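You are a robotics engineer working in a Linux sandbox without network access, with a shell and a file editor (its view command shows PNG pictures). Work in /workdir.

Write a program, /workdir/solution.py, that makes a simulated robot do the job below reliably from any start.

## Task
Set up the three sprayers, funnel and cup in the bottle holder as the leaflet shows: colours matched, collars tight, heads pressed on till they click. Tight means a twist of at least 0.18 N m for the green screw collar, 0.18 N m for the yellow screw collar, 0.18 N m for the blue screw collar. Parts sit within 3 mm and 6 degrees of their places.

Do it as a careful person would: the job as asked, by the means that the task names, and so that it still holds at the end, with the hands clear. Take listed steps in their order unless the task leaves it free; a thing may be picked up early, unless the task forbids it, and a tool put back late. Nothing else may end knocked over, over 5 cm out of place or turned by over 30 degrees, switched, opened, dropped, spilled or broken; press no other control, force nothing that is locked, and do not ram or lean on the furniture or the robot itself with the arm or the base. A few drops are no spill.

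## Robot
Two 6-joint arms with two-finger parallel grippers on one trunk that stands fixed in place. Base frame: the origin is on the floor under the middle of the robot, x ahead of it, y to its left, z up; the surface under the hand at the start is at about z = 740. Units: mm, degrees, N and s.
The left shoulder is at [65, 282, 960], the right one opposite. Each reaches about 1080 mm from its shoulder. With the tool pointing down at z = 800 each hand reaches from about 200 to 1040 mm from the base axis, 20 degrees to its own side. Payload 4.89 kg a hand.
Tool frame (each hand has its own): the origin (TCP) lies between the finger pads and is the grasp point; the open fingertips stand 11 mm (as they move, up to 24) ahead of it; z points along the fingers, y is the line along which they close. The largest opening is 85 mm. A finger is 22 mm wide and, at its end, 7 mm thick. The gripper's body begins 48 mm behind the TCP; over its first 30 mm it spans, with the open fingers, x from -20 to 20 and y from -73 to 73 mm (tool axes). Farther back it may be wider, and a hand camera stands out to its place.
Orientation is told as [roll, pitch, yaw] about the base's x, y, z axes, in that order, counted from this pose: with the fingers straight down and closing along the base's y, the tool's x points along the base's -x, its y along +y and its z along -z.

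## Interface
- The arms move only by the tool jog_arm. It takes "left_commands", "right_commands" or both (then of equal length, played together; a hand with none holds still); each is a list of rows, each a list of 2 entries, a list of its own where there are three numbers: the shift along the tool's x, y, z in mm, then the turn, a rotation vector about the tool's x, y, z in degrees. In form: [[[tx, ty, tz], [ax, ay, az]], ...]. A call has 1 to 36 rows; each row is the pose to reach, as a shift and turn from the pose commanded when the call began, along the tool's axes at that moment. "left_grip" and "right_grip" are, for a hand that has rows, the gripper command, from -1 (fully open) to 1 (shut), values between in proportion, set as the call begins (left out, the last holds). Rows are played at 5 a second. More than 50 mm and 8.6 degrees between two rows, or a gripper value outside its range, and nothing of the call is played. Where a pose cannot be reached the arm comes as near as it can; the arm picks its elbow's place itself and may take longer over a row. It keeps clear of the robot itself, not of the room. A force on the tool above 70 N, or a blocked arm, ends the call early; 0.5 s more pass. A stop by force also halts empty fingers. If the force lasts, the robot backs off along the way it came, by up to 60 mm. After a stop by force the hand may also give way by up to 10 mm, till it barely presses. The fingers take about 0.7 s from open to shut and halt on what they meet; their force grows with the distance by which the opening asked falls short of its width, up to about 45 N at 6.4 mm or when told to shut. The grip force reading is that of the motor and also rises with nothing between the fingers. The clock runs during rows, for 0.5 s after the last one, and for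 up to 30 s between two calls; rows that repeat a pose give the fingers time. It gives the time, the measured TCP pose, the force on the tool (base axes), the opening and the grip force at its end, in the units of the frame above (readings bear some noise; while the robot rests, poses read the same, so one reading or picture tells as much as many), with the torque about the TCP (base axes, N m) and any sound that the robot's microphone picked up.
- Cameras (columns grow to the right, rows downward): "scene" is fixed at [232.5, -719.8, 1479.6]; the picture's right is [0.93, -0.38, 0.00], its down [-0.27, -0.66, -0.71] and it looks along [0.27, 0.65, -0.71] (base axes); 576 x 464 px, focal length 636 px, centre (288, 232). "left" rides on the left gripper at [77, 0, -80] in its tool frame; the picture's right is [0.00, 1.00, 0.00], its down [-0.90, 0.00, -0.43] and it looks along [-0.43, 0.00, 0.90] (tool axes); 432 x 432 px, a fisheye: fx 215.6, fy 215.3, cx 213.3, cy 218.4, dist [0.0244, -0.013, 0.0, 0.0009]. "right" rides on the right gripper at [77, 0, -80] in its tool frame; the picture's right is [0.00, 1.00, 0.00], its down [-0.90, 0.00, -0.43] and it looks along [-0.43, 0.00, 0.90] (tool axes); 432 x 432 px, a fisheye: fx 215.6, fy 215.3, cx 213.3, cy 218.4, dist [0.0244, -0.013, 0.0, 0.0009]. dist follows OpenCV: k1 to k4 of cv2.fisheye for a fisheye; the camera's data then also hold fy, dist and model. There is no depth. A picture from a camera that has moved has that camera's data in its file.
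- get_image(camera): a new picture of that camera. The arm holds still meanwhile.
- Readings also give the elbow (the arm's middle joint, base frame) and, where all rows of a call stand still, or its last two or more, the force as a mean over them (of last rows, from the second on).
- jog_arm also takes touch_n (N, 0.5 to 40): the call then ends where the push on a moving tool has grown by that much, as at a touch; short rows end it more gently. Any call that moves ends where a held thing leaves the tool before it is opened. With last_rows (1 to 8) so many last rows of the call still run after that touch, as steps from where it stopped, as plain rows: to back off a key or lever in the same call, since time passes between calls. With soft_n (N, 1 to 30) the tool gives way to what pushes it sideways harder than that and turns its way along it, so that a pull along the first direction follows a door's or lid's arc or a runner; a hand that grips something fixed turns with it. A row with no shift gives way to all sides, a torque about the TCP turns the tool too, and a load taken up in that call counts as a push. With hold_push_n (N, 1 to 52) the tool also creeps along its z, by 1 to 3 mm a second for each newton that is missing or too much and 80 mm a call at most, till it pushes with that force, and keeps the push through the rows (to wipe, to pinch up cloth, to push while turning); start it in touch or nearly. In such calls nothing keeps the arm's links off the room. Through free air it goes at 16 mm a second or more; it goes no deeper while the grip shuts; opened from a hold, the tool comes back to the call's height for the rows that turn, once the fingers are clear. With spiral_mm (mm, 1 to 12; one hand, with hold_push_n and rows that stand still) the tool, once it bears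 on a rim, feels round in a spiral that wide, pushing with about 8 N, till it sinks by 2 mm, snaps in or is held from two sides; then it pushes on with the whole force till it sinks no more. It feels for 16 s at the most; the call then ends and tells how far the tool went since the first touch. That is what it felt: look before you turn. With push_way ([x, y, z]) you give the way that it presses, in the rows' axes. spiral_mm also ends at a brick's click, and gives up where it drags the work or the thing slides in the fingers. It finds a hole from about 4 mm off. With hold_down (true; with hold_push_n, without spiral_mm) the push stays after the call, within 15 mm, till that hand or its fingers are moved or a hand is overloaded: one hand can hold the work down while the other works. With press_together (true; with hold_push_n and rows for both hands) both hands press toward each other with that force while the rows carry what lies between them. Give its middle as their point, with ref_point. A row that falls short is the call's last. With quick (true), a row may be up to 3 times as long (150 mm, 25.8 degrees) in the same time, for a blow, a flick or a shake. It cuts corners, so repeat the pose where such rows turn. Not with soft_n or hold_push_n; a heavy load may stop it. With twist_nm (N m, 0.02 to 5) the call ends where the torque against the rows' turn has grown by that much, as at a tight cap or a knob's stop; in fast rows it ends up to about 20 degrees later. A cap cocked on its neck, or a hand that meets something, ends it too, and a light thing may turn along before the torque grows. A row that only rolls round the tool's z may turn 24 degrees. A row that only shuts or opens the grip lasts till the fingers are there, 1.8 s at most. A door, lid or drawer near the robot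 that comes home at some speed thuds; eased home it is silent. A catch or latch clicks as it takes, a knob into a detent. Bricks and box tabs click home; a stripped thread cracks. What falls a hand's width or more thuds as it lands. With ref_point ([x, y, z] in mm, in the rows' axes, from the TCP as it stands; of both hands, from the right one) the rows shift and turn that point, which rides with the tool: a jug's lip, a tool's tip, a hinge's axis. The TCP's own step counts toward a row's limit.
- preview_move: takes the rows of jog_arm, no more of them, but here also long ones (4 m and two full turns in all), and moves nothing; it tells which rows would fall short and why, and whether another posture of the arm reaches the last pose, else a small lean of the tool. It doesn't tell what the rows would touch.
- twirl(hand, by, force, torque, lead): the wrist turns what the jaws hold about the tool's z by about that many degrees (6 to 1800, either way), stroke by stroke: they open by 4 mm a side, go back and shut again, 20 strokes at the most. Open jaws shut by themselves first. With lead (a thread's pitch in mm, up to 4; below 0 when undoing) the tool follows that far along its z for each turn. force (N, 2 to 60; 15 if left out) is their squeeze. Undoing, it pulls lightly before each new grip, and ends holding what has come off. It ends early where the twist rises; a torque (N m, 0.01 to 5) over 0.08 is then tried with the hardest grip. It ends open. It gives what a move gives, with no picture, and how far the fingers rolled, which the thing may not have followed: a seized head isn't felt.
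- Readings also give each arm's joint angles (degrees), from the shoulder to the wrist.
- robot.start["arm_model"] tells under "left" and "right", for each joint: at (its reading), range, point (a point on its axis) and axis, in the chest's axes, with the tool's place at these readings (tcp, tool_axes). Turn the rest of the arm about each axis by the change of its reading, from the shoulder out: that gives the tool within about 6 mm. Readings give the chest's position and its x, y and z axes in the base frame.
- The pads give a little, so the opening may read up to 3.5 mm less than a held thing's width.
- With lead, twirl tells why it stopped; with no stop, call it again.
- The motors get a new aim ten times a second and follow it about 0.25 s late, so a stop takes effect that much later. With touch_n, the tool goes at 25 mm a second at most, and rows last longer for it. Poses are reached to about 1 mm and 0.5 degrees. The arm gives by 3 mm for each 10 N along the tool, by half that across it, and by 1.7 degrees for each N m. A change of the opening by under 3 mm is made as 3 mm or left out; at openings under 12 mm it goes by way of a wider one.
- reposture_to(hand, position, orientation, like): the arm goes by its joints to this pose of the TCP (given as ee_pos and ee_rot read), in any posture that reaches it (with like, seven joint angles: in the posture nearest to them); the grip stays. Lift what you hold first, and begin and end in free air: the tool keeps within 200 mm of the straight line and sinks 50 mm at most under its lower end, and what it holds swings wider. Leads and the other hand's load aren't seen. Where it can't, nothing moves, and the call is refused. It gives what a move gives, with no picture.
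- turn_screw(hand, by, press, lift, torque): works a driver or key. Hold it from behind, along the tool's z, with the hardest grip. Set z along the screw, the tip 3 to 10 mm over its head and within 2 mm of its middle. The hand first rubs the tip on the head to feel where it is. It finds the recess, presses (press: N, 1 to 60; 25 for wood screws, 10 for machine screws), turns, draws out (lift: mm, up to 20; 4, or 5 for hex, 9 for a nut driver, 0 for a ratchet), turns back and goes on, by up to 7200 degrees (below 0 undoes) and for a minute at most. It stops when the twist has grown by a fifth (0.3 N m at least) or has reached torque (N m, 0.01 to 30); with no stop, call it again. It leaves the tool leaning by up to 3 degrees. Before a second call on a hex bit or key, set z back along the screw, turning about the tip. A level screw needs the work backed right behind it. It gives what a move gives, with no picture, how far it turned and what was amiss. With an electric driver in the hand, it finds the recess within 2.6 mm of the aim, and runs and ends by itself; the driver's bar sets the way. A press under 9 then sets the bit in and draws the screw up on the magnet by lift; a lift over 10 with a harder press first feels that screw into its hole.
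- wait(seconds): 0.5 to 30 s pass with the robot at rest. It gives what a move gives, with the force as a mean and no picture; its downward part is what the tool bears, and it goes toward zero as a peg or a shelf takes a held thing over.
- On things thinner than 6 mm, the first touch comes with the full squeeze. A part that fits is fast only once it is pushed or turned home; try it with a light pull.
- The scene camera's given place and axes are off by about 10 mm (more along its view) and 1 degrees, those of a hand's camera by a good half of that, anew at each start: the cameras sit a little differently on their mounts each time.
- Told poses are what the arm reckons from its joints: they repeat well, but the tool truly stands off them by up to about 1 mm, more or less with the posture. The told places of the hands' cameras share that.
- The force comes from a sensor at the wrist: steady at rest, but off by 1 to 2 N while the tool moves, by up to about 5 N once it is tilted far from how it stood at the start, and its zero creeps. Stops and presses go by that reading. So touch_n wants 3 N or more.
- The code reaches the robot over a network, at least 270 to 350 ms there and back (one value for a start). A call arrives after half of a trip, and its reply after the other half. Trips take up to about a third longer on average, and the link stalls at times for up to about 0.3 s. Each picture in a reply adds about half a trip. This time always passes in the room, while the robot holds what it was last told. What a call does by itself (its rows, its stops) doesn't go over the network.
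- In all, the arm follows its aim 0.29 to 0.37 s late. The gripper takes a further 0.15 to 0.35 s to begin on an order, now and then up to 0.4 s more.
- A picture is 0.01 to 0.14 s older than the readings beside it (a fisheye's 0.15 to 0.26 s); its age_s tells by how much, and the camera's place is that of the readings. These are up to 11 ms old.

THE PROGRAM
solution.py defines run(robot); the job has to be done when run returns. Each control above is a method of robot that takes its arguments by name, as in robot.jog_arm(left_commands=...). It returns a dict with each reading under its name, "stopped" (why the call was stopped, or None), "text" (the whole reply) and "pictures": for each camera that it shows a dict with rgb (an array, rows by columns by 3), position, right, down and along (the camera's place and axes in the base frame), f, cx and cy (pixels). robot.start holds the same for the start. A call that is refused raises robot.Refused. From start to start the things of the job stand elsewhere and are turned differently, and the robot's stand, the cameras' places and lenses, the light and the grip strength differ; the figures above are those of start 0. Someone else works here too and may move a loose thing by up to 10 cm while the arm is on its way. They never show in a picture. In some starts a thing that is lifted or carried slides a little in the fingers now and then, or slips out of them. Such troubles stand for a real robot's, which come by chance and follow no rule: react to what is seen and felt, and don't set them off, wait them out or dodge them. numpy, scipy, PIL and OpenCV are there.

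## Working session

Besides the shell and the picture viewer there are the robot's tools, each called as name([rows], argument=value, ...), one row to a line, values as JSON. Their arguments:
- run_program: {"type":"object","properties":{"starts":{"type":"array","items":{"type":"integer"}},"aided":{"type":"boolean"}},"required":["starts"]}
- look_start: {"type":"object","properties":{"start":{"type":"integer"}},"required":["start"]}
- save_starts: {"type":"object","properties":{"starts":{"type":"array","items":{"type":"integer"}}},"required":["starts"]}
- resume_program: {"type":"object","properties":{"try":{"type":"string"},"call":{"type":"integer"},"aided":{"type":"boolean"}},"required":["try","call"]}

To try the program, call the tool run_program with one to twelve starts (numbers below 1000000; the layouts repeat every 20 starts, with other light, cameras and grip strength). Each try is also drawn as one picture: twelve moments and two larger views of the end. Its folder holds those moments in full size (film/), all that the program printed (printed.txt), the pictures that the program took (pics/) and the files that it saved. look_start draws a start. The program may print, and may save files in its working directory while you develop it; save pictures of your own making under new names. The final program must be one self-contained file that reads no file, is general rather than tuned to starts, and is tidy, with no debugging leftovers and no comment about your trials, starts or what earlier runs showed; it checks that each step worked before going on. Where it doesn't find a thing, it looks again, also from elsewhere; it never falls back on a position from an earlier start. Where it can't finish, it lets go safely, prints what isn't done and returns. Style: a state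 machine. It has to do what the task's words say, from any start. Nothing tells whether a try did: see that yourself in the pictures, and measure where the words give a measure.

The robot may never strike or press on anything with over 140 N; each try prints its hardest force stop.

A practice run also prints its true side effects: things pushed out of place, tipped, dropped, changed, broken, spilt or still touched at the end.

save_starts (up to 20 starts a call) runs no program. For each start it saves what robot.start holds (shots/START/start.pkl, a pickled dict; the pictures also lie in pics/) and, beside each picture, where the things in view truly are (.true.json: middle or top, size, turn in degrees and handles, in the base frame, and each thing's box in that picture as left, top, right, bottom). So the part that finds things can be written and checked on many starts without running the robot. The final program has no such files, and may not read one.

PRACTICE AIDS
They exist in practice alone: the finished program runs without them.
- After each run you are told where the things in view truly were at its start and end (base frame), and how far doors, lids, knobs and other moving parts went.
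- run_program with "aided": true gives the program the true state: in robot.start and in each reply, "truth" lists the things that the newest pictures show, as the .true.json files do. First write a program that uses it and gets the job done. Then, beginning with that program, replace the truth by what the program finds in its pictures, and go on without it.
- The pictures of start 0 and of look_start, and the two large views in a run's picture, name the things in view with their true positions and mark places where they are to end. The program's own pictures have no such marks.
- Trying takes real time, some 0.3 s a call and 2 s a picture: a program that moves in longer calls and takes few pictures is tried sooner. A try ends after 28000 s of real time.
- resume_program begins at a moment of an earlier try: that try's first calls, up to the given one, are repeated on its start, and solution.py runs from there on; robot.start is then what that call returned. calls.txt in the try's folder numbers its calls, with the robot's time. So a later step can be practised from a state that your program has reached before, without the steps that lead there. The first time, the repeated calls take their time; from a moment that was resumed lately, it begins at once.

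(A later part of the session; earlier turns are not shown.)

```bash
cd /workdir && cat dev/src/00_head.py dev/src/10_geometry.py dev/src/20_shapes.py
```

```text
"""Sets up three sprayers, a funnel and a cup in the bottle holder, in the order of the leaflet."""

import copy
import functools
import itertools
from dataclasses import dataclass, field, replace
from enum import Enum, auto

import cv2
import numpy as np
from scipy import ndimage
from scipy.spatial import ConvexHull
from scipy.spatial.transform import Rotation


# ---------------------------------------------------------------- geometry

X, Y, Z = np.eye(3)


def unit(vectors):
    return vectors / (np.linalg.norm(vectors, axis=-1, keepdims=True) + 1e-12)


def turn(vector):
    """Rotation matrix of a rotation vector in degrees."""
    return Rotation.from_rotvec(np.asarray(vector, float), degrees=True).as_matrix()


def turn_vector(rotation):
    return Rotation.from_matrix(rotation).as_rotvec(degrees=True)


def frame(origin=(0, 0, 0), rotation=np.eye(3)):
    pose = np.eye(4)
    pose[:3, :3], pose[:3, 3] = rotation, origin
    return pose


def invert(pose):
    return frame(-pose[:3, :3].T @ pose[:3, 3], pose[:3, :3].T)


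def apply(pose, points):
    return np.asarray(points, float) @ pose[:3, :3].T + pose[:3, 3]


def shifted(pose, shift):
    return frame(pose[:3, 3] + shift, pose[:3, :3])


def turned(pose, vector, pivot):
    """The pose after a turn about a point."""
    return frame(pivot, turn(vector)) @ shifted(pose, -np.asarray(pivot))


def wrap(angle, period=360.0):
    return (angle + period / 2) % period - period / 2


def heading(vector):
    return np.degrees(np.arctan2(vector[1], vector[0]))


def angle_between(a, b):
    return np.degrees(np.arctan2(np.linalg.norm(np.cross(a, b)), np.dot(a, b)))


def swing(a, b):
    """The least rotation that takes direction a to direction b."""
    return turn(unit(np.cross(a, b)) * angle_between(a, b))


def blend(start, end, share):
    """The pose that lies this share of the way from start to end."""
    rotation = turn(share * turn_vector(end[:3, :3] @ start[:3, :3].T)) @ start[:3, :3]
    return frame(start[:3, 3] + share * (end[:3, 3] - start[:3, 3]), rotation)


def circle(radius, z, centre=(0, 0), count=28):
    """Corners of the polygon that keeps closest to a level circle."""
    a = np.arange(count) * 2 * np.pi / count
    radius = radius * (1 + (np.pi / count) ** 2 / 3)
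    return np.column_stack([centre[0] + radius * np.cos(a), centre[1] + radius * np.sin(a), np.full(count, z)])


def rounded(half_x, half_y, radius, z, centre=(0, 0)):
    """Corners of a level rectangle with rounded corners."""
    points = []
    for quarter, (sx, sy) in enumerate([(1, 1), (-1, 1), (-1, -1), (1, -1)]):
        for a in (quarter + np.linspace(0, 1, 4)) * np.pi / 2:
            points.append([centre[0] + sx * (half_x - radius) + radius * np.cos(a),
                           centre[1] + sy * (half_y - radius) + radius * np.sin(a), z])
    return np.array(points)


def box(xs, ys, zs):
    return np.array(list(itertools.product(xs, ys, zs)), float)


def lathe(*profile, centre=(0, 0), count=28):
    """Corners of a round solid, from (radius, height) pairs."""
    return np.vstack([circle(radius, z, centre, count) for radius, z in profile])


def extrude(profile, half_y):
    """Corners of a prism along y, from (x, z) pairs."""
    return np.array([[x, y, z] for x, z in profile for y in (-half_y, half_y)], float)


def points_along(starts, ends, spacing):
    """Evenly spaced points on a list of segments, with the index of each point's segment."""
    lengths = np.linalg.norm(ends - starts, axis=1)
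    reach = np.cumsum(lengths)
    at = np.arange(spacing / 2, reach[-1] if len(reach) else 0, spacing)
    index = np.searchsorted(reach, at)
    share = 1 - (reach[index] - at) / lengths[index]
    return starts[index] + share[:, None] * (ends - starts)[index], index


class Shape:
    """A rigid body made of coloured convex solids, with flat marks (holes, stripes) on upward faces."""

    def __init__(self, solids, marks=()):
        self.corners = [np.asarray(corners, float) for corners, _ in solids]
        self.colours = np.array([colour for _, colour in solids])
        self.marks = list(marks)
        hulls = [ConvexHull(corners) for corners in self.corners]
        planes = [hull.equations[np.unique(hull.equations.round(4), axis=0, return_index=True)[1]]
                  for hull in hulls]
        most = max(map(len, planes))
        self.planes = np.array([p[np.arange(most) % len(p)] for p in planes], np.float32)
        edges = [(hull.points[np.delete(hull.simplices[face], k)], hull.equations[[face, other]], colour)
                 for hull, colour in zip(hulls, self.colours)
                 for face, others in enumerate(hull.neighbors) for k, other in enumerate(others)
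                 if face < other and hull.equations[face, :3] @ hull.equations[other, :3] < 0.99999]
        self.edge_ends, self.edge_faces, self.edge_colours = (np.array(column) for column in zip(*edges))
        self.points = np.vstack(self.corners)
        self.centre = (self.points.min(axis=0) + self.points.max(axis=0)) / 2
        self.radius = np.linalg.norm(self.points - self.centre, axis=1).max()

    def skin(self):
        """Points spread over the body's surface."""
        hulls = [ConvexHull(corners) for corners in self.corners]
        starts = np.vstack([hull.points[hull.simplices].reshape(-1, 3) for hull in hulls])
        ends = np.vstack([hull.points[np.roll(hull.simplices, 1, axis=1)].reshape(-1, 3) for hull in hulls])
        points = np.vstack([self.points, points_along(starts, ends, 4.0)[0]])
        points = points[self.gap(points) > -1]
        return points[np.unique(np.round(points / 7), axis=0, return_index=True)[1]]

    def core(self):
        """Points spread through the body, away from its surface."""
        areas = np.array([ConvexHull(corners).area for corners in self.corners])
        pick = np.random.default_rng(0).choice
        return np.vstack([0.3 * corners.mean(axis=0) + 0.7 * pick(corners, (int(count) + 1, 2)).mean(axis=1)
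                          for corners, count in zip(self.corners, 100 * areas / areas.sum())])

    def only_marks(self, colours):
        """The marks of these colours, as thin solids."""
        return Shape([(np.vstack([corners - Z, corners + Z]), colour) for corners, colour in self.marks if colour in colours])

    def cast(self, origins, rays, grow=0.0):
        """How far each ray goes till it meets the body (inf if never), and the colour that it meets."""
        rays = np.asarray(rays, np.float32)
        normals = self.planes[..., :3].reshape(-1, 3).T
        size = (-1,) + self.planes.shape[:2]
        height = (np.asarray(origins, np.float32) @ normals).reshape(size) + self.planes[..., 3] - np.float32(grow)
        slope = (rays @ normals).reshape(size)
        slope[np.abs(slope) < 1e-7] = 1e-7
        crossing = -height / slope
        enter = np.where(slope < 0, crossing, -np.inf).max(axis=2)
        leave = np.where(slope > 0, crossing, np.inf).min(axis=2)
        enter[(enter >= leave) | (leave < 0)] = np.inf
        return enter.min(axis=1), self.colours[enter.argmin(axis=1)]

    def gap(self, points, solids=slice(None)):
        """A lower bound on each point's distance from the body, below zero inside it."""
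        points = np.asarray(points, np.float32)
        return np.min([(points @ planes[:, :3].T + planes[:, 3]).max(axis=1) for planes in self.planes[solids]], axis=0)

    def outline(self, eye, spacing):
        """The colour edges that show from eye: points, outward normals across the view, inside colours."""
        front = self.edge_faces[..., :3] @ eye + self.edge_faces[..., 3] > 0
        rim = front[:, 0] != front[:, 1]
        starts, ends = self.edge_ends[rim, 0], self.edge_ends[rim, 1]
        outward, colours = self.edge_faces[rim, :, :3].sum(axis=1), self.edge_colours[rim]
        painted = np.zeros(len(starts), bool)
        for corners, colour in self.marks:
            if eye[2] > corners[0, 2] + 0.2 * np.linalg.norm(eye - corners[0]):
                following = np.roll(corners, -1, axis=0)
                starts, ends = np.vstack([starts, corners]), np.vstack([ends, following])
                outward = np.vstack([outward, np.cross(following - corners, Z)])
                colours = np.append(colours, [colour] * len(corners))
                painted = np.append(painted, [True] * len(corners))
        points, index = points_along(starts, ends, spacing)
        normals = unit(np.cross((ends - starts)[index], points - eye))
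        normals *= np.sign(np.sum(normals * outward[index], axis=1))[:, None]
        depth, behind = self.cast(eye, unit(points + 0.4 * normals - eye))
        hidden = depth < np.linalg.norm(points - eye, axis=1) - 2.5
        merged = np.isfinite(depth) & (behind == colours[index]) & ~painted[index]
        keep = ~hidden & ~merged
        return points[keep], normals[keep], colours[index][keep]


# ---------------------------------------------------------------- the things and the hand (mm)

GREEN, YELLOW, BLUE, RED, WOOD, WHITE, DARK = range(7)
COLOUR_NAMES = {GREEN: "green", YELLOW: "yellow", BLUE: "blue"}

TABLE = 740.0
HOLDER_TOP, POCKET_FLOOR = 40.0, 6.0
POCKETS = {GREEN: (30.0, 90.0), YELLOW: (30.0, 0.0), BLUE: (30.0, -90.0)}
CUP_HOLE, FUNNEL_HOLE = (-37.0, 45.0), (-37.0, -45.0)
RACK_SLOTS = [(-57.0, 0, 10), (0, 0, 10), (57.0, 0, 10)]
PEG_HEIGHT = 41.5
ON_PEG = frame(PEG_HEIGHT * Z, turn(3 * Y))  # a loose head hangs its nose a little

HOLDER = Shape(
    [(np.vstack([rounded(66, 128, 7, 0), rounded(66, 128, 7, HOLDER_TOP)]), DARK)],
    [(rounded(22.5, 22.5, 3.5, HOLDER_TOP, at), DARK) for at in POCKETS.values()]
    + [(rounded(5.75, 22.4, 0.1, HOLDER_TOP, (x - 31.5, y)), colour) for colour, (x, y) in POCKETS.items()]
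    + [(circle(18.1, HOLDER_TOP, CUP_HOLE), DARK), (circle(6.0, HOLDER_TOP, FUNNEL_HOLE), DARK)])
RACK = Shape([(box((-84, 84), (-30, 30), (0, 8)), WOOD), (box((-84, 84), (-22, 22), (114, 122)), WOOD),
              (box((-84, -75), (-22, 22), (7, 115)), WOOD), (box((75, 84), (-22, 22), (7, 115)), WOOD)])
STAND = Shape([(box((-101, 101), (-51, 51), (0, 10)), WOOD)])
BLOCK = Shape([(box((-26, 26), (-26, 26), (0, 40)), WOOD)], [(circle(6, 40), DARK)])
LEAFLET = Shape([(extrude([(0, 0), (152, 264), (160, 264), (160, 0)], 212), WHITE)])
SHEET = Shape([(extrude([(0, 0), (152, 264), (154, 263), (2, 0)], 212), WHITE)])
PEG = Shape([(lathe((9, 0), (9, PEG_HEIGHT), count=12), WOOD), (lathe((5, 40), (5, 52), count=12), WOOD)])

TUBE = Shape([(lathe((11.6, 112.5), (11.6, 122)), WHITE), (lathe((7.6, 103), (7.6, 113), count=16), WHITE),
              (lathe((3.1, 8), (3.1, 104), count=10), WHITE), (lathe((3.3, 0), (3.3, 8), count=10), DARK)])
CUP = Shape([(lathe((17.4, 0), (17.7, 56)), WHITE)], [(circle(14.3, 56), DARK)])
FUNNEL = Shape([(lathe((5, 27.3), (22.8, 51), (23.4, 61.7)), RED), (lathe((5.4, 1), (5.2, 28), count=12), RED)])


def hoop(outer, inner, bottom, top, count=12):
    """The convex pieces of a ring."""
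    rims = np.stack([circle(radius, z, count=2 * count) for radius in (outer, inner) for z in (bottom, top)])
    return [rims[:, np.arange(2 * k, 2 * k + 3) % (2 * count)].reshape(-1, 3) for k in range(count)]


def bottle_shape(colour):
    body = np.vstack([rounded(20.4, 20.4, 7.8, 0), rounded(21.9, 21.9, 8.8, 2), rounded(21.9, 21.9, 8.8, 88),
                      rounded(17.2, 17.2, 8.3, 98.7)])
    return Shape([(body, colour), (lathe((12.3, 97), (12.3, 121)), colour)], [(circle(8.6, 121), DARK)])


def ring_shape(colour):
    return Shape([(piece, colour) for piece in hoop(17.6, 12.65, 0.6, 9.3)])


def collar_shape(colour):
    return Shape([(lathe((16.5, 0.7), (16.5, 22.2), (15.7, 24.2)), colour), (lathe((5.6, 23), (5.6, 34.5)), WHITE)])


def head_shape(colour):
    body = extrude([(-21.2, 19.3), (35.4, 23.1), (36.7, 37.4), (2.2, 42.3), (-25.9, 33.9)], 10.6)
    return Shape([(body, colour), (box((35.5, 48.1), (-6.3, 6.3), (24, 37)), WHITE),
                  (lathe((11.7, 0), (11.7, 9)), WHITE), (lathe((10, 8), (10, 22)), WHITE),
                  (extrude([(24.2, 23), (31.2, 23.3), (41, -13.1), (37, -13.4)], 4), WHITE)])


@dataclass(frozen=True)
class Hold:
    """A place where the fingers can take a part."""
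    middle: tuple
    width: float
    depth: float  # how far past the middle the fingertips reach when they come from above
    azimuth: float = 0.0  # of the line along which they close, from the part's y


@dataclass(frozen=True)
class Kind:
    name: str
    sides: int  # how often it looks the same in one turn about its axis; 0 if it is round
    holds: tuple  # the best one first
    lying: tuple  # the turns (rotation vectors) that lay it on its side
    entry: float  # height of its foot over the table where it begins to go in
    seat: float  # and where it comes to rest
    slack: float = 2.5  # how far above that a light push may leave it
    stands: bool = True  # on the bare table


ON_ITS_SIDE = ((0, 90, 0),)
FUNNELS = Kind("funnel", 0, (Hold((0, 0, 56), 47, 13), Hold((0, 0, 14), 11, 8)), ((0, 71, 0),), HOLDER_TOP, 11,
               stands=False)
CUPS = Kind("cup", 0, (Hold((0, 0, 48), 35, 11), Hold((0, 0, 28), 35, 11), Hold((0, 0, 10), 35, 8)), ON_ITS_SIDE,
            HOLDER_TOP, POCKET_FLOOR)
BOTTLES = Kind("bottle", 4, (Hold((0, 0, 80), 44, 16), Hold((0, 0, 50), 44, 14), Hold((0, 0, 20), 44, 14)), ON_ITS_SIDE,
               HOLDER_TOP, POCKET_FLOOR)
RINGS = Kind("neck ring", 0, (Hold((0, 0, 6), 35, 4.4),), ON_ITS_SIDE, 127, 104)
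TUBES = Kind("dip tube", 0, (Hold((0, 0, 118), 24, 4.4), Hold((0, 0, 85), 6, 6), Hold((0, 0, 30), 6, 6)),
             ((0, 85.6, 0),), 127, 14.5, stands=False)
COLLARS = Kind("screw collar", 0, (Hold((0, 0, 14), 33, 9),), ON_ITS_SIDE, 136.5, 124)
HEADS = Kind("spray head", 1, (Hold((0, 0, 31), 22, 12), Hold((0, 0, 31), 22, 12, 180), Hold((11, 0, 30), 74, 9, 90),
                               Hold((11, 0, 30), 74, 9, 270)), ((90, 0, 0), (-90, 0, 0)), 151.5, 142.5, 8.3, False)
LEAFLET_STEPS = [(FUNNELS, CUPS), (BOTTLES,), (RINGS,), (TUBES,), (COLLARS,), (HEADS,)]

NOZZLE_HEADING = -90.0
TIGHT_COLLAR, THREAD_LEAD, COLLAR_TWIST = 117.0, 3.0, 0.25


def finger_reach(opening):
    """How far the fingertips stand ahead of the tool's origin at this opening."""
    return np.sqrt(57.5 ** 2 - (opening / 2 - 5.65) ** 2) - 33.0


@functools.lru_cache(maxsize=None)
def hand_shape(opening):
    """The gripper with its camera and wrist, in the tool frame."""
    tip, pad = finger_reach(opening), opening / 2
    knuckle = 68.0 + 5.0 * (opening / 85.0) ** 2
    solids = [box((-20, 20), (-25, 25), (-48, -100)), box((-20, 20), (-43, 43), (-70, -100)),
              lathe((40, -97), (40, -200), count=12), lathe((60, -195), (60, -290), count=8),
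              box((64, 102), (-15, 15), (-82, -118)), box((35, 70), (-10, 10), (-100, -128)),
              box((-58, -30), (-16, 16), (-80, -122))]
    for side in (np.array([1, 1, 1]), np.array([1, -1, 1])):
        solids += [
            side * np.vstack([box((-11, 11), (pad, pad + 7), (tip,)),
                              box((-11, 11), (pad, pad + 14), (tip - 9, tip - 40))]),
            side * np.vstack([box((-14, 14), (pad, pad + 18), (tip - 37,)),
                              box((-14, 14), (pad, pad + 34), (tip - 45, tip - 54))]),
            side * np.vstack([box((-20, 20), (pad - 1, pad + 14), (tip - 44,)), box((-20, 20), (6, 21), (-82,))]),
            side * np.vstack([box((-10, 10), (pad + 18, pad + 34), (tip - 48,)),
                              box((-10, 10), (40, knuckle), (-72, -93))])]
    return Shape([(corners, DARK) for corners in solids])
```

```bash
cd /workdir && cat dev/src/30_vision.py dev/src/35_search.py
```

```text
# ---------------------------------------------------------------- cameras

CAMERA_MOUNT = frame((77, 0, -80), np.array([[0, -0.90328, -0.42905], [1, 0, 0], [0, -0.42905, 0.90328]]))
HUES = {GREEN: (205, 24), YELLOW: (279, 11), BLUE: (127, 22), RED: (353, 18), WOOD: (313, 14)}


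def ramp(value, low, high):
    return np.clip((value - low) / (high - low), 0, 1)


def log_colour(rgb):
    """Red and blue against green, and brightness, as logarithms."""
    red, green, blue = np.moveaxis(np.log(np.maximum(rgb, 0) + 4.0), -1, 0)
    return np.stack([red - green, blue - green, (red + green + blue) / 3], axis=-1)


def hue_shares(tone):
    """How much each tone, taken against the table's, has each hue (last axis, 0 to 1)."""
    red, blue = tone[..., 0] + 0.02, tone[..., 1] - 0.04
    hue = np.degrees(np.arctan2(blue, red))
    vivid = ramp(np.hypot(red, blue), 0.14, 0.30) * ramp(tone[..., 2], -2.6, -2.1)
    return np.stack([vivid * ramp(np.abs(wrap(hue - middle)), width + 8, width) for middle, width in HUES.values()], -1)


def colour_level(tone, colour):
    """A level that falls by 1 or more from a thing of this colour to what lies around it."""
    if colour == DARK:
        return -2.0 * tone[..., 2]
    if colour == WHITE:
        return 2.5 * tone[..., 2] - 3.0 * np.hypot(tone[..., 0] + 0.03, tone[..., 1] - 0.08)
    along, across = np.moveaxis(tone[..., :2] @ turn(HUES[colour][0] * Z)[:2, :2], -1, 0)
    return np.clip(6.0 * (along - np.abs(across)), -1.0, None)


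@dataclass
class Camera:
    """What has been learnt about one hand's camera."""
    correction: np.ndarray = field(default_factory=frame)
    table_tint: np.ndarray = field(default_factory=lambda: np.zeros(2))
    margin: float = 7.0


class View:
    """One picture from a hand's fisheye camera."""

    def __init__(self, picture, camera, opening):
        self.camera, self.opening = camera, int(round(opening))
        self.rgb = np.ascontiguousarray(picture["rgb"])
        u, _, vt = np.linalg.svd(np.column_stack([picture["right"], picture["down"], picture["along"]]))
        self.told = frame(picture["position"], u @ vt)
        self.tool = self.told @ invert(CAMERA_MOUNT)
        self.focal = np.array([picture["f"], picture["fy"]])
        self.middle = np.array([picture["cx"], picture["cy"]])
        self.distortion = np.append(np.asarray(picture["dist"])[::-1], 1.0)

    @property
    def pose(self):
        return self.told @ self.camera.correction

    @property
    def eye(self):
        return self.pose[:3, 3]

    def project(self, points):
        local = apply(invert(self.pose), points)
        across = np.hypot(local[..., 0], local[..., 1]) + 1e-9
        angle = np.arctan2(across, local[..., 2])
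        bent = angle * np.polyval(self.distortion, np.minimum(angle, 1.5) ** 2)
        return (self.middle + self.focal * local[..., :2] * (bent / across)[..., None]).astype(np.float32)

    def rays(self):
        """The camera-frame ray through every fourth pixel."""
        height, width = self.rgb.shape[:2]
        spot = (np.stack(np.meshgrid(np.arange(1.5, width, 4), np.arange(1.5, height, 4)), -1) - self.middle) / self.focal
        bent = angle = np.linalg.norm(spot, axis=-1, keepdims=True)
        for _ in range(5):
            angle = bent / np.polyval(self.distortion, angle ** 2)
        return np.concatenate([unit(spot) * np.sin(angle), np.cos(angle)], axis=-1)

    def clear(self, things=()):
        """1 where the picture shows the room, 0 on the hand, on these things and outside the lens's circle."""
        mount = CAMERA_MOUNT @ self.camera.correction
        rays = self.rays.reshape(-1, 3) @ mount[:3, :3].T
        depth, _ = hand_shape(self.opening).cast(mount[:3, 3] + 45 * rays, rays, self.camera.margin)
        clear = np.isinf(depth).reshape(self.rays.shape[:2]) & (self.rays[..., 2] > 0.53)
        clear = cv2.resize(clear.astype(np.float32), self.rgb.shape[1::-1], interpolation=cv2.INTER_LINEAR)
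        for pixels in (self.project(apply(thing.pose, thing.shape.skin)) for thing in things):
            if self.in_frame(pixels).any():
                cv2.fillConvexPoly(clear, cv2.convexHull(pixels[self.in_frame(pixels)].astype(np.int32)), 0)
        return clear

    def in_frame(self, pixels):
        size = np.array(self.rgb.shape[1::-1])
        inside = np.all((pixels > 3) & (pixels < size - 4), axis=-1)
        return inside & (np.linalg.norm((pixels - self.middle) / self.focal, axis=-1) < 1.03)

    def shows(self, point):
        return bool(self.in_frame(self.project(point)) and self.past_hand(point[None])[0])

    def unhidden(self, points, others):
        """Which points lie in the picture, hidden neither by the hand nor by the other things."""
        keep = self.in_frame(self.project(points))
        if keep.any():
            keep[keep] = self.past_hand(points[keep])
        for thing in others:
            keep &= ~thing.blocks(self.eye, points)
        return keep

    def past_hand(self, points):
        """Which points the hand itself does not hide."""
        to_tool = invert(self.tool)
        eye, local = apply(to_tool, self.eye), apply(to_tool, points)
        rays = unit(local - eye)
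        depth, _ = hand_shape(self.opening).cast(eye + 45 * rays, rays, self.camera.margin)
        return depth + 45 > np.linalg.norm(local - eye, axis=1)

    def sample(self, image, pixels):
        return cv2.remap(image, pixels, None, cv2.INTER_LINEAR)

    def image(self):
        return self.rgb.astype(np.float32)

    def table_light(self):
        tone = log_colour(cv2.blur(self.image, (5, 5))[::4, ::4])
        alike = np.linalg.norm(tone[..., :2] - self.camera.table_tint, axis=-1) < 0.05
        light = tone[alike & (tone[..., 2] > 3.8), 2]
        return np.median(light) if len(light) > 50 else np.percentile(tone[..., 2], 85)

    def tone(self, rgb):
        return log_colour(rgb) - np.append(self.camera.table_tint, self.table_light).astype(np.float32)

    def shares(self):
        """Per pixel: the share of each colour, and last how clear the pixel is."""
        tone = self.tone(cv2.GaussianBlur(self.image, (0, 0), 0.8))
        hues = hue_shares(tone)
        around = cv2.medianBlur(np.clip(tone[..., 2] * 60 + 190, 0, 255).astype(np.uint8), 41)
        lighter, pale = tone[..., 2] - (around - 190.0) / 60, ramp(np.hypot(tone[..., 0], tone[..., 1] - 0.06), 0.3, 0.15)
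        shares = np.dstack([hues, pale * ramp(lighter, 0.03, 0.2), pale * ramp(lighter, -0.1, -0.5), np.ones_like(pale)])
        return (shares * self.clear()[..., None]).astype(np.float32)

    def bare(self):
        """1 where the picture shows the plain table."""
        tone = self.tone(cv2.GaussianBlur(self.image, (0, 0), 1.5))
        plain = (np.hypot(tone[..., 0], tone[..., 1]) < 0.06) & (np.hypot(*np.gradient(tone[..., 2])) < 0.025)
        return cv2.erode((plain & (tone[..., 2] > -1.0)) * self.clear(), np.ones((3, 3)))


def table_grid(xs, ys):
    return np.stack(np.meshgrid(xs, ys, [TABLE], indexing="ij"), -1)[:, :, 0]


def learn_table_tint(camera, views):
    """The commonest tint on the table's plane is the table's own, as this camera renders it."""
    grid = table_grid(np.arange(300, 800, 6), np.arange(-450, 450, 6))
    tones = np.vstack([log_colour(view.sample(cv2.blur(view.image, (5, 5)), pixels))[view.sample(view.clear(), pixels) == 1]
                       for view in views if view.camera is camera for pixels in [view.project(grid)]])
    tints = tones[tones[:, 2] > np.percentile(tones[:, 2], 40), :2]
    camera.table_tint = np.median(tints, axis=0)
    for radius in (0.1, 0.05, 0.05):
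        camera.table_tint = tints[np.linalg.norm(tints - camera.table_tint, axis=1) < radius].mean(axis=0)


@dataclass(eq=False)
class Thing:
    name: str
    shape: Shape
    pose: np.ndarray = None
    sides: int = 0
    missing: bool = True

    @property
    def middle(self):
        return apply(self.pose, self.shape.centre)

    def gap(self, points, limit):
        """The least distance of the points from this thing, up to limit."""
        near = points[np.sum((points - self.middle) ** 2, axis=1) < (self.shape.radius + limit) ** 2]
        return min(self.shape.gap(apply(invert(self.pose), near)).min(), limit) if len(near) else limit

    def blocks(self, eye, points):
        """Which points this thing hides from eye."""
        rays, to_here = unit(points - eye), self.middle - eye
        near = np.linalg.norm(np.cross(rays, to_here), axis=1) < self.shape.radius + 1
        if near.any():
            depth, _ = self.shape.cast(apply(invert(self.pose), eye), rays[near] @ self.pose[:3, :3], 0.7)
            near[near] = depth < np.linalg.norm(points[near] - eye, axis=1) - 3
        return near


@dataclass
class Edges:
    """Outline points of a model, and how far out along their normals the picture has an edge."""
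    points: np.ndarray
    normals: np.ndarray
    colours: np.ndarray
    offsets: np.ndarray
    strengths: np.ndarray
    pixel: np.ndarray

    def weights(self, reach):
        miss = self.offsets / self.pixel / max(0.25 * reach, 0.5)
        return self.strengths / (1 + miss ** 2) ** 2 / (0.6 * self.pixel) ** 2

    def slopes(self, pivot):
        """How the offsets follow a shift (mm) and a turn about pivot (degrees)."""
        return np.hstack([self.normals, np.radians(np.cross(self.points - pivot, self.normals))])

    def support(self):
        """About how many of the points lie right on an edge."""
        return np.sum(ramp(self.strengths, 0.05, 0.3) * np.exp(-0.5 * (self.offsets / self.pixel / 0.6) ** 2))

    def hits(self):
        return ramp(self.strengths, 0.05, 0.4) * ramp(np.abs(self.offsets / self.pixel), 1.5, 0.7)


def find_edges(view, shape, pose, reach, others=()):
    """Searches the picture for the shape's outline, up to reach pixels from where it is expected."""
    eye = view.eye
    spacing = np.linalg.norm(apply(pose, shape.centre) - eye) / view.focal[0] * max(1.5, shape.radius / 30)
    points, normals, colours = shape.outline(apply(invert(pose), eye), spacing)
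    points, normals = apply(pose, points), normals @ pose[:3, :3].T
    keep = view.unhidden(points, others)
    points, normals, colours = points[keep], normals[keep], colours[keep]
    pixel = np.linalg.norm(points - eye, axis=1) / view.focal[0]
    if not len(points):
        return Edges(points, normals, colours, pixel, pixel, pixel)

    steps = np.arange(-reach - 2, reach + 2.1, 0.5)
    probes = points[:, None] + normals[:, None] * (pixel[:, None] * steps)[..., None]
    rgb = ndimage.gaussian_filter1d(view.sample(view.image, view.project(probes)), 1.0, axis=1, mode="nearest")
    rows = np.arange(len(points))
    level = np.zeros(rgb.shape[:2])
    for colour in set(colours):
        level[colours == colour] = colour_level(view.tone(rgb[colours == colour]), colour)
    change = np.linalg.norm(rgb[:, 4:-2] - rgb[:, 2:-4], axis=2)
    fitting = np.clip(level[:, :-8] - level[:, 8:], 0, 1)
    peak = (change[:, 1:-1] >= change[:, :-2]) & (change[:, 1:-1] >= change[:, 2:])
    strength = peak * fitting * ramp(change[:, 1:-1], 1.5, 10)
    best = np.argmax(strength * change[:, 1:-1] ** 0.3 * np.exp(-0.5 * (steps[4:-4] / reach) ** 2), axis=1)
    before, at, after = (change[rows, best + k] for k in range(3))
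    fine = np.clip(0.5 * (before - after) / np.minimum(before - 2 * at + after, -1e-6), -0.5, 0.5)
    return Edges(points, normals, colours, (steps[4 + best] + 0.5 * fine) * pixel, strength[rows, best], pixel)


class Tracing:
    """A shape's outline just as one picture shows it; it stands in for the shape where small moves are to be told."""

    def __init__(self, view, shape, pose):
        self.centre, self.radius = shape.centre, shape.radius
        edges = find_edges(view, shape, pose, 3)
        plain = edges.strengths > 0.2
        self.points = apply(invert(pose), edges.points + edges.normals * edges.offsets[:, None])[plain]
        self.normals, self.colours = edges.normals[plain] @ pose[:3, :3], edges.colours[plain]

    def outline(self, eye, spacing):
        return self.points, self.normals, self.colours


def agreement(found):
    """The share of the outline's points that lie on an edge of the right colour."""
    hits = np.concatenate([edges.hits() for edges in found] + [np.zeros(8)])
    return float(hits.mean())


def colour_match(shape, pose, views, others):
    """The share of the shape's visible surface that has the right hue in the views, or none if it is white."""
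    matches = [np.zeros(2)]
    for view in views:
        eye = apply(invert(pose), view.eye)
        rays = unit(shape.core - eye)
        depth, colours = shape.cast(eye, rays)
        points = apply(pose, eye + rays * depth[:, None])
        keep = view.unhidden(points, others)
        if keep.any():
            hues = hue_shares(view.tone(view.sample(view.image, view.project(points[keep])[None])[0]))
            shares = np.column_stack([hues, 1 - hues.max(axis=1), 1 - hues.max(axis=1)])
            matches.append(shares[np.arange(len(shares)), colours[keep]])
    return float(np.concatenate(matches).mean())


def fit_pose(shape, guess, views, spread, reaches, others=(), about=None):
    """Moves a shape onto its edges in the views.

    spread tells how far it may lie off the guess (mm, degrees), along and around the axes of the frame about.
    """
    about = frame(guess[:3, 3]) if about is None else about
    axes, stiffness = about[:3, :3], 1 / np.square(spread)
    pose, off = guess, np.zeros(6)
    for reach in reaches:
        found = [find_edges(view, shape, pose, reach, others) for view in views]
        matrix, pull = np.diag(stiffness), -stiffness * off
        for edges in found:
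            slopes = (edges.slopes(apply(about, off[:3])).reshape(-1, 2, 3) @ axes).reshape(-1, 6)
            weights = edges.weights(reach)
            matrix = matrix + slopes.T @ (slopes * weights[:, None])
            pull = pull + slopes.T @ (weights * edges.offsets)
        off = off + np.linalg.solve(matrix, pull)
        pose = about @ frame(off[:3], turn(off[3:])) @ invert(about) @ guess
    return pose, found


def fit_cameras(views, holder):
    """Finds the holder's pose and the error of each camera's mount together; returns the pose and how well it fits."""
    cameras = list({id(view.camera): view.camera for view in views}.values())
    spread = np.array([100, 100, 0.01, 0.003, 0.003, 30] + [5, 5, 10, 0.7, 0.7, 0.7] * len(cameras))
    for reach in (16, 16, 12, 12, 8, 8, 5, 3, 2, 2, 2):
        errors = [np.append(camera.correction[:3, 3], turn_vector(camera.correction[:3, :3])) for camera in cameras]
        matrix, pull = np.diag(1 / spread ** 2), -np.concatenate([np.zeros(6)] + errors) / spread ** 2
        found = [find_edges(view, HOLDER, holder, reach) for view in views]
        for view, edges in zip(views, found):
            slopes = np.zeros((len(edges.points), 1 + len(cameras), 6))
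            slopes[:, 0] = edges.slopes(holder[:3, 3])
            own = 1 + [camera is view.camera for camera in cameras].index(True)
            slopes[:, own] = -(edges.slopes(view.eye).reshape(-1, 2, 3) @ view.pose[:3, :3]).reshape(-1, 6)
            slopes, weights = slopes.reshape(-1, len(spread)), edges.weights(reach)
            matrix += slopes.T @ (slopes * weights[:, None])
            pull += slopes.T @ (weights * edges.offsets)
        steps = np.linalg.solve(matrix, pull).reshape(-1, 6)
        holder = frame(holder[:3, 3] + steps[0, :3], turn(steps[0, 3:]) @ holder[:3, :3])
        for camera, step in zip(cameras, steps[1:]):
            camera.correction = camera.correction @ frame(step[:3], turn(step[3:]))
    return holder, min(agreement([edges for view, edges in zip(views, found) if view.camera is camera])
                       for camera in cameras)


WORK_LOW, WORK_HIGH = np.array([220.0, -620.0]), np.array([1080.0, 620.0])


class ColourVolume:
    """How much each cell over a piece of the table has each colour, on average over the views."""

    CELL = 3.0
    LEVELS = (3, 8, 15, 22, 31, 40, 48, 56, 68, 80, 96, 118)

    def __init__(self, views, low, high):
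        self.xs, self.ys = (np.arange(a, b, self.CELL) for a, b in zip(low, high))
        total = np.zeros((len(self.LEVELS), len(self.xs), len(self.ys), DARK + 2), np.float32)
        cells = table_grid(self.xs, self.ys)
        for view in views:
            shares = view.shares()
            for layer, level in zip(total, self.LEVELS):
                layer += view.sample(shares, view.project(cells + level * Z))
        self.shares = np.ascontiguousarray(np.moveaxis(total[..., :-1] / (total[..., -1:] + 0.2), -1, 0))

    def match(self, shape, rest):
        """For each cell, how well the shape, resting there, is filled and not surrounded by its colours."""
        middle = apply(rest, shape.centre)
        steps = self.CELL * np.arange(-(shape.radius // self.CELL) - 4, shape.radius // self.CELL + 5)
        cells = np.stack(np.meshgrid(middle[0] + steps, middle[1] + steps, self.LEVELS, indexing="ij"), -1)
        local = apply(invert(rest), cells.reshape(-1, 3))
        near = np.all((local > shape.points.min(axis=0) - 12) & (local < shape.points.max(axis=0) + 12), axis=1)
        scores = []
        for colour in set(shape.colours) & set(HUES) or set(shape.colours):
            gaps = np.full(len(local), np.inf)
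            gaps[near] = shape.gap(local[near], shape.colours == colour)
            inside, around = gaps < 0.5, (gaps > 3) & (gaps < 10)
            kernel = (inside / max(inside.sum(), 1) - around / around.sum()).reshape(cells.shape[:3]).astype(np.float32)
            scores.append(sum(cv2.filter2D(layer, -1, kernel[..., k], borderType=cv2.BORDER_CONSTANT)
                              for k, layer in enumerate(self.shares[colour]) if kernel[..., k].any()))
        return np.min(scores, axis=0)

    def candidates(self, shape, rests, places, each=1):
        """At each of the places that suit the shape's colours best, the poses in which it suits them best."""
        scores = np.stack([self.match(shape, rest) for rest in rests])
        best = scores.max(axis=0)
        peaks = np.argwhere((best == ndimage.maximum_filter(best, 9)) & (best > max(0.3 * best.max(), 0.02)))
        poses = []
        for peak in sorted(peaks, key=lambda peak: -best[tuple(peak)])[:places]:
            low = np.maximum(peak - 6, 0)
            window = scores[:, low[0]:peak[0] + 7, low[1]:peak[1] + 7]
            for index in np.argsort(-window.max(axis=(1, 2)))[:each]:
                i, j = low + np.unravel_index(window[index].argmax(), window[index].shape)
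                middle = apply(rests[index], shape.centre)
                poses.append(shifted(rests[index], (self.xs[i] - middle[0], self.ys[j] - middle[1], TABLE)))
        return poses


class Clutter:
    """The room that things of other jobs may take up, as distances on a grid.

    Whatever hides the plain table from all the views may be in the way.
    """

    CELL, LAYER, TOP = 4.0, 8.0, 280.0

    def __init__(self, views, known):
        cells = table_grid(np.arange(WORK_LOW[0], WORK_HIGH[0], self.CELL), np.arange(-700, 700, self.CELL))
        self.origin, self.step = cells[0, 0], np.array([self.CELL, self.CELL, self.LAYER])
        bares = [view.bare() for view in views]

        def seen_through(height):
            return sum(view.sample(bare, view.project(cells + height * Z)) for view, bare in zip(views, bares)) >= 1.5

        bare, seen = seen_through(0), sum(view.sample(view.clear(known), view.project(cells)) for view in views) > 2.5
        on_table = ndimage.binary_erosion(bare.sum(axis=1) > 20, iterations=8)
        hidden = seen & ~bare & on_table[:, None]
        for thing in known:
            footprint = cv2.convexHull(self.index(apply(thing.pose, thing.shape.points))[:, 1::-1].astype(np.int32))
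            covered = cv2.fillConvexPoly(np.zeros(hidden.shape, np.uint8), footprint, 1)
            hidden &= ndimage.distance_transform_edt(covered == 0) * self.CELL > 22
        layers = [ndimage.binary_opening(hidden, np.ones((7, 7)))]
        for height in np.arange(self.LAYER, self.TOP, self.LAYER):
            layers.append(layers[-1] & ~seen_through(height))
        taken = np.dstack(layers)
        self.distances = (ndimage.distance_transform_edt(~taken, self.step)
                          - ndimage.distance_transform_edt(taken, self.step)).astype(np.float32)

    def index(self, points):
        return (points - self.origin) / self.step

    def gap(self, points, limit):
        return min(ndimage.map_coordinates(self.distances, self.index(points).T, order=1, cval=limit).min(), limit)
```

```bash
cd /workdir && cat dev/src/40_world.py dev/src/50_arms.py
```

```text
# ---------------------------------------------------------------- what is known of the table

FOUND = 0.45


@dataclass(eq=False)
class Part(Thing):
    kind: Kind = None
    colour: int = None
    done: bool = False
    tries: int = 0

    @property
    def spot(self):
        """Its place in the holder, from above."""
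        return {FUNNELS: FUNNEL_HOLE, CUPS: CUP_HOLE}.get(self.kind) or POCKETS[self.colour]


def make_parts():
    def coloured(kind, shape_of):
        return [Part(f"{name} {kind.name}", shape_of(colour), sides=kind.sides, kind=kind, colour=colour)
                for colour, name in COLOUR_NAMES.items()]

    return ([Part("funnel", FUNNEL, kind=FUNNELS), Part("cup", CUP, kind=CUPS)] + coloured(BOTTLES, bottle_shape)
            + coloured(RINGS, ring_shape) + coloured(TUBES, lambda colour: TUBE) + coloured(COLLARS, collar_shape)
            + coloured(HEADS, head_shape))


def spins(sides, height=0.0, step=15.0):
    """The upright poses, at this height, in which a thing with so many like sides looks different."""
    return [frame(height * Z, turn(yaw * Z)) for yaw in (np.arange(0, 360 / sides, step) if sides else [0])]


def resting(shape, rotation, height=0.0):
    """The pose with this rotation whose middle is over the origin and whose lowest point is at this height."""
    middle = rotation @ shape.centre
    return frame((-middle[0], -middle[1], height - (shape.points @ rotation[2]).min()), rotation)


def tumbles(part, height):
    """Poses in which a part that has fallen may lie or lean."""
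    if part.sides == 1:
        tilts = [turn(roll * X) @ turn(nod * Y) for roll in (30, 60, 90, 120, 180, 240, 270, 300, 330) for nod in (-15, 15)]
        tilts += [turn(vector) for vector in part.kind.lying]
    else:
        tilts = [turn(part.kind.lying[0])] + [turn(angle * Y) for angle in (20, 45, 65, 110, 135, 180)]
    step = 7.5 if part.shape.radius > 55 else 15.0
    return [resting(part.shape, spin[:3, :3] @ tilt, height) for tilt in tilts for spin in spins(1, step=step)]


def upright(pose):
    return angle_between(pose[:3, 2], Z) < 8


def nearest_views(views, point, count):
    return sorted((view for view in views if view.shows(point)), key=lambda view: np.linalg.norm(view.eye - point))[:count]


class World:
    def __init__(self):
        self.holder = Thing("holder", HOLDER, sides=1)
        self.rack = Thing("tube rack", RACK, sides=2)
        self.stands = [self.rack, Thing("head stand", STAND, sides=2), Thing("funnel block", BLOCK, sides=4)]
        self.parts = make_parts()
        self.pegs, self.leaflets, self.clutter = [], [], None

    def things(self, *left_out):
        return [thing for thing in [self.holder] + self.stands + self.pegs + self.parts + self.leaflets
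                if not thing.missing and thing not in left_out]

    def part(self, kind, colour):
        return next(part for part in self.parts if part.kind is kind and part.colour == colour)

    def seat(self, part):
        """The part's pose in the holder."""
        return self.holder.pose @ frame((*part.spot, part.kind.seat), turn(NOZZLE_HEADING * Z))

    def seated(self, part):
        """Whether the part is in its place, within 3 mm and 5 degrees; a collar may be screwed down from there."""
        seat = self.seat(part)
        across, up = np.linalg.norm((part.pose - seat)[:2, 3]), (part.pose - seat)[2, 3]
        off = wrap(heading(part.pose[:3, 0]) - heading(seat[:3, 0]), 360 / part.sides) if part.sides else 0
        lowest = TIGHT_COLLAR - part.kind.seat - 3 if part.kind is COLLARS else -3
        return across < 3 and lowest < up < 3 and max(abs(off), angle_between(part.pose[:3, 2], Z)) < 5

    def blocker(self, part):
        """The stray part that takes up this part's place, if there is one."""
        points = apply(self.seat(part), part.shape.skin)
        return next((other for other in self.parts
                     if other is not part and not other.done and not other.missing and other.gap(points, 1) < 0), None)

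    def ahead(self, part):
        """The world as it will be if this part is the last of its step to go in."""
        step = next(index for index, kinds in enumerate(LEAFLET_STEPS) if part.kind in kinds)
        world = copy.copy(self)
        world.parts = [replace(other, pose=self.seat(other))
                       if other is not part and any(other.kind in kinds for kinds in LEAFLET_STEPS[:step + 1]) else other
                       for other in self.parts]
        return world

    def sight_seat(self, part, view):
        """The middle of the part's place, going by where this view shows the thing that takes it."""
        if part.kind in (FUNNELS, CUPS, BOTTLES):
            base, spot = self.holder, part.spot
        else:
            base, spot = self.part(COLLARS if part.kind is HEADS else BOTTLES, part.colour), (0, 0)
        pose, _ = fit_pose(base.shape, base.pose, [view], (0.5, 0.5, 0.01, 0.01, 0.01, 0.05), (4, 2, 2), self.things(base))
        return np.append(apply(pose, (*spot, 0))[:2], TABLE + part.kind.seat)

    def support(self, point):
        """The height over the table of what would bear a thing that stands at this point."""
        local = apply(invert(self.holder.pose), point)[:2]
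        if min(np.linalg.norm(local - spot) for spot in [*POCKETS.values(), CUP_HOLE, FUNNEL_HOLE]) < 14:
            return POCKET_FLOOR
        tops = [thing.shape.points[:, 2].max() for thing in [self.holder] + self.stands[1:]
                if not thing.missing and thing.gap(np.array([[*point[:2], TABLE + 5]]), 1) < 0]
        return max(tops, default=0.0)

    def standing_guesses(self, thing, volume):
        """Upright poses that are worth a closer look."""
        if thing in self.stands:
            return volume.candidates(thing.shape, spins(thing.sides, step=7.5), 3)
        seats = [self.seat(part) for part in self.parts if part.kind is thing.kind and not part.done and thing.tries]
        if thing.kind is TUBES:
            return seats + [self.rack.pose @ frame(slot) for slot in RACK_SLOTS if not self.rack.missing]
        if thing.kind is HEADS:
            poses = volume.candidates(thing.shape, [spin @ ON_PEG for spin in spins(1)], 3)
            return seats + poses + [turned(pose, 180 * Z, apply(pose, 7 * X)) for pose in poses]
        sign = CUP.only_marks([DARK]) if thing.kind is CUPS else thing.shape
        poses = volume.candidates(sign, spins(thing.sides) + spins(thing.sides, HOLDER_TOP), 6)
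        return seats + [frame((*pose[:2, 3], TABLE + self.support(pose[:3, 3]))) @ spin
                        for pose in poses for spin in spins(thing.sides, step=30)]

    def measure(self, thing, guess, views, loose, free=False):
        """The thing's pose near a guess, and how well it suits the views.

        loose is how far off the guess may be (mm); its height and lean are trusted unless free is set.
        """
        middle = apply(guess, thing.shape.centre)
        views = nearest_views(views, middle, 4)
        if not views:
            return guess, 0.0
        height, lean = (loose, 2 * loose) if free else (0.05 if len(views) < 3 else 0.3, 0.02)
        spread = (loose, loose, height, lean, lean, 2 * loose if thing.sides or not upright(guess) else 0.01)
        reach = np.clip(1.2 * loose * views[0].focal[0] / np.linalg.norm(views[0].eye - middle), 2, 10).round()
        others = self.things(thing)
        pose, found = fit_pose(thing.shape, guess, views, spread, (reach, reach // 2 + 1, 2, 2), others, frame(middle))
        return pose, agreement(found) * ramp(colour_match(thing.shape, pose, views, others), 0.2, 0.65)

    def vacant(self, thing, pose, leeway=2.5):
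        """Whether the thing can be there without reaching deeper than leeway into a known one."""
        points, open_things = apply(pose, thing.shape.core), [self.holder] + self.pegs
        if thing in self.parts and upright(pose):
            open_things += self.stands + [part for part in self.parts if part.done and thing.kind in (RINGS, TUBES, COLLARS)]
        return all(np.mean(other.shape.gap(apply(invert(other.pose), points)) < -leeway) < 0.05
                   for other in self.things(thing, *open_things) if other.gap(points, 1) < 1)

    def standing_matches(self, thing, views, volume):
        return [self.measure(thing, guess, views, 7) for guess in self.standing_guesses(thing, volume)
                if self.vacant(thing, guess, 6)]

    def fallen_matches(self, part, views, volume):
        """Fits of a part that may lie in any way; one that leans has to fit clearly better than one that lies flat."""
        guesses = volume.candidates(part.shape, tumbles(part, 0) + tumbles(part, HOLDER_TOP)[::2], 4, 24 * (1 + part.sides % 4))
        fits = sorted((self.measure(part, guess, views, 7) for guess in guesses if self.vacant(part, guess, 6)),
                      key=lambda fit: -fit[1])[:10]
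        leaning = [self.measure(part, self.measure(part, pose, views, 6, True)[0], views, 3, True) for pose, _ in fits]
        return fits + [(pose, score - 0.07) for pose, score in leaning]

    def take_stock(self, views, low=WORK_LOW, high=WORK_HIGH, fallen=False):
        """Searches this piece of the table for what is missing; returns each thing's best match, found or not."""
        volume, best = ColourVolume(views, np.maximum(low, WORK_LOW), np.minimum(high, WORK_HIGH)), {}
        for group in (self.stands, self.parts):
            matches = []
            for thing in (thing for thing in group if thing.missing):
                fits = self.standing_matches(thing, views, volume)
                if fallen and group is self.parts and max((score for _, score in fits), default=0) < 0.75:
                    fits += self.fallen_matches(thing, views, volume)
                matches += [(score, pose, thing) for pose, score in fits]
            for score, pose, thing in sorted(matches, key=lambda match: -match[0]):
                if thing not in best and self.vacant(thing, pose):
                    best[thing] = pose, score
                    if score > FOUND or score > 0.3 and group is self.stands:
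                        thing.pose, thing.missing = self.measure(thing, pose, views, 3)[0], False
        self.note_pegs()
        return best

    def note_pegs(self):
        """Each head that stands at the height of the pegs tells where one of them is."""
        for head in self.parts:
            if head.kind is HEADS and not head.missing and upright(head.pose) and abs(head.pose[2, 3] - TABLE - PEG_HEIGHT) < 3:
                foot = np.append(head.pose[:2, 3], TABLE)
                self.pegs = [peg for peg in self.pegs if np.linalg.norm(peg.pose[:3, 3] - foot) > 40]
                self.pegs.append(Thing("peg", PEG, frame(foot), missing=False))

    def recheck(self, views):
        """Marks as missing whatever the views should show well and do not."""
        for thing in self.stands + self.parts:
            near = [] if thing.missing else [view for view in nearest_views(views, thing.middle, 4)
                                            if np.linalg.norm(view.eye - thing.middle) < 400]
            seen = sum(len(find_edges(view, thing.shape, thing.pose, 2, self.things(thing)).points) for view in near)
            if len(near) > 1 and seen > 80 and self.measure(thing, thing.pose, near, 3)[1] < 0.25:
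                thing.missing, thing.done = True, False

    def map_clutter(self, views):
        """Finds the leaflet behind the holder and those of the neighbours, then whatever else is in the way."""
        for sideways in (np.arange(-50, 51, 25), np.arange(450, 701, 25), -np.arange(450, 701, 25)):
            guesses = [self.holder.pose @ frame((x, y, 0)) for x in range(130, 210, 15) for y in sideways]
            near = sorted(views, key=lambda view: np.linalg.norm(view.eye - guesses[len(guesses) // 2][:3, 3]))[:8]
            fits = [fit_pose(SHEET, guess, near, (20, 20, 0.01, 0.01, 0.01, 3), (10, 6, 3, 2), self.things())
                    for guess in guesses]
            pose, found = max(fits, key=lambda fit: agreement(fit[1]))
            if agreement(found) > 0.25:
                self.leaflets.append(Thing("leaflet", LEAFLET, pose, missing=False))
        self.clutter = Clutter(views, self.things())

    def touches(self, points, *left_out):
        """Whether the points meet the table or a known thing."""
        return min([points[:, 2].min() - TABLE] + [thing.gap(points, 1) for thing in self.things(*left_out)]) < 0.6

    def crowding(self, points, room, *left_out):
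        """0 if the points keep this much room from everything, more if not, and inf if they are in a known thing."""
        gaps = np.array([points[:, 2].min() - TABLE] + [thing.gap(points, room) for thing in self.things(*left_out)])
        if gaps.min() < 0.6:
            return np.inf
        if self.clutter is not None:
            gaps = np.append(gaps, self.clutter.gap(points, room + 4) - 4)
        return float(3 * np.sum(np.clip(1 - gaps / room, 0, 3) ** 3))

    def free_spots(self, part, handy):
        """A few handy places on the table, in front of the holder, that have the most room around them."""
        def room(spot):
            points = np.array([spot + 10 * Z, spot + 100 * Z])
            return min([self.clutter.gap(points, 130)] + [thing.gap(points, 130) for thing in self.things(part)])

        cells = table_grid(np.arange(410, 680, 20), np.arange(-300, 301, 20)).reshape(-1, 3)
        spots = []
        for cell in sorted(filter(handy, cells), key=lambda cell: 0.05 * np.linalg.norm(cell - part.middle) - room(cell)):
            if len(spots) < 4 and all(np.linalg.norm(cell - spot) > 90 for spot in spots):
                spots.append(cell)
        return spots


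# ---------------------------------------------------------------- arms

DOWN = np.diag([-1.0, 1.0, -1.0])
WIDEST = 85.3
JOINT_HOUSING = 68 * unit(np.array([corner for corner in itertools.product((-1, 0, 1), repeat=3) if any(corner)]))


def tool_pose(position, yaw):
    """The pose of a tool that points straight down."""
    return frame(position, turn(yaw * Z) @ DOWN)


def lookout(point, yaw, distance, pitch):
    """The tool pose from which the camera has this point well in view."""
    rotation = turn(yaw * Z) @ turn(pitch * Y) @ DOWN
    return frame(point - rotation @ (CAMERA_MOUNT[:3, 3] + distance * np.array([-0.3, 0, 0.954])), rotation)


def distance_between(a, b):
    """How far two poses are apart, in mm and in degrees."""
    move = invert(a) @ b
    return np.array([np.linalg.norm(move[:3, 3]), np.linalg.norm(turn_vector(move[:3, :3]))])


class Arm:
    """One arm with its gripper and camera; keeps track of the pose that was last commanded."""

    def __init__(self, robot, side):
        self.robot, self.side, self.camera = robot, side, Camera()
        self.sign = 1 if side == "left" else -1
        self.shoulder = np.array([60.0, 420.0 * self.sign, 960.0])
        self.rest = tool_pose((450, 450 * self.sign, 1100), 0)
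        self.reply = robot.start
        self.aim = self.pose

    def read(self, name):
        return np.array(self.reply[f"{self.side}_{name}"], float)

    @property
    def pose(self):
        rotation = Rotation.from_euler("xyz", self.read("ee_rot"), degrees=True).as_matrix()
        return frame(self.read("ee_pos"), rotation @ DOWN)

    @property
    def opening(self):
        return float(self.read("opening"))

    def at(self, pose):
        return bool(np.all(distance_between(pose, self.pose) < (4, 2)))

    def wrist(self, position, axis):
        """For a tool at this position and along this axis: the way its last link points, and the two joints before it."""
        offset = position - 242 * axis - self.shoulder
        out = np.arctan2(offset[1], offset[0]) + self.sign * np.arcsin(134 / max(np.hypot(*offset[:2]), 134))
        side = np.array([-np.sin(out), np.cos(out), 0])
        link = unit(np.cross(axis, side))
        joint = self.shoulder + offset - 100 * link
        return link, joint, joint + 127 * self.sign * side

    def roll(self, pose):
        """The angle of the last joint, from the middle of its range."""
        return -heading(-self.wrist(pose[:3, 3], pose[:3, 2])[0] @ pose[:3, :3] * (1, -1, 1))

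    def strain(self, pose):
        """How awkward the pose is for this arm: near 0 if easy, inf if out of reach."""
        forearm = self.wrist(pose[:3, 3], pose[:3, 2])[2] - self.shoulder
        stretch, roll = np.linalg.norm(forearm), self.roll(pose)
        if stretch > 808 or np.hypot(*forearm[:2]) < 150 or forearm[0] < 40 or abs(roll) > 165:
            return np.inf
        return (0.1 * (roll / 150) ** 2 + 0.3 * ramp(abs(roll), 145, 165) + 0.3 * ramp(stretch, 700, 808)
                + 0.3 * ramp(-self.sign * pose[1, 3], -100, 400))

    def reaches(self, point):
        """Whether the hand can come straight down on this point."""
        return np.isfinite(self.strain(tool_pose(point + 140 * Z, 0)))

    def body(self, pose, opening):
        """Points on the hand and wrist."""
        _, inner, outer = self.wrist(pose[:3, 3], pose[:3, 2])
        return np.vstack([apply(pose, hand_shape(int(opening)).skin)]
                         + [centre + JOINT_HOUSING for centre in (inner, (inner + outer) / 2, outer)])

    def between(self, start, goal, share):
        """A pose on the way from start to goal, along which the last joint turns evenly within its range."""
        position, axis = ((1 - share) * start[:3, column] + share * goal[:3, column] for column in (3, 2))
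        axis, roll = unit(axis), (1 - share) * self.roll(start) + share * self.roll(goal)
        x = -turn(-roll * axis) @ self.wrist(position, axis)[0]
        return frame(position, np.column_stack([x, np.cross(axis, x), axis]))

    def jog(self, poses, opening=None, **options):
        """Plays one call of rows; True if the tool got to the last one."""
        moves = [invert(self.aim) @ pose for pose in poses]
        rows = {f"{self.side}_commands": [[move[:3, 3].tolist(), turn_vector(move[:3, :3]).tolist()] for move in moves]}
        if opening is not None:
            rows[f"{self.side}_grip"] = float(np.clip(1 - 2 * opening / WIDEST, -1, 1))
        self.reply = self.robot.jog_arm(**rows, **options)
        arrived = not self.reply["stopped"] and self.at(poses[-1])
        if not arrived or "hold_push_n" in options:
            self.aim = self.pose
        else:
            free = not options and np.linalg.norm(moves[-1][:3, 3]) > 15
            self.aim = blend(poses[-1], self.pose, 0.6 * free)
        return arrived

    def go(self, *goals, step=40.0, opening=None, **options):
        """Moves through the goals in straight lines; True if the tool got to the last one."""
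        poses = []
        for start, goal in zip((self.aim,) + goals, goals):
            count = int(max(distance_between(start, goal) / (step, 6.5))) + 1
            poses += [blend(start, goal, k / count) for k in range(1, count + 1)]
        calls = np.array_split(np.array(poses), -(-len(poses) // 26))
        return all(self.jog(rows, opening, **options) for rows in calls)

    def grip(self, opening):
        self.jog([self.aim] * 2, opening)

    def push_down(self, force, **options):
        """Bears down with this force where the tool stands."""
        self.jog([self.aim] * 5, hold_push_n=force, push_way=(-self.aim[2, :3]).tolist(), **options)

    def twirl(self, by, **options):
        self.reply = self.robot.twirl(hand=self.side, by=by, **options)
        self.aim = self.pose

    def look(self):
        picture = self.robot.get_image(camera=self.side)["pictures"][self.side]
        return View(picture, self.camera, self.opening)
```

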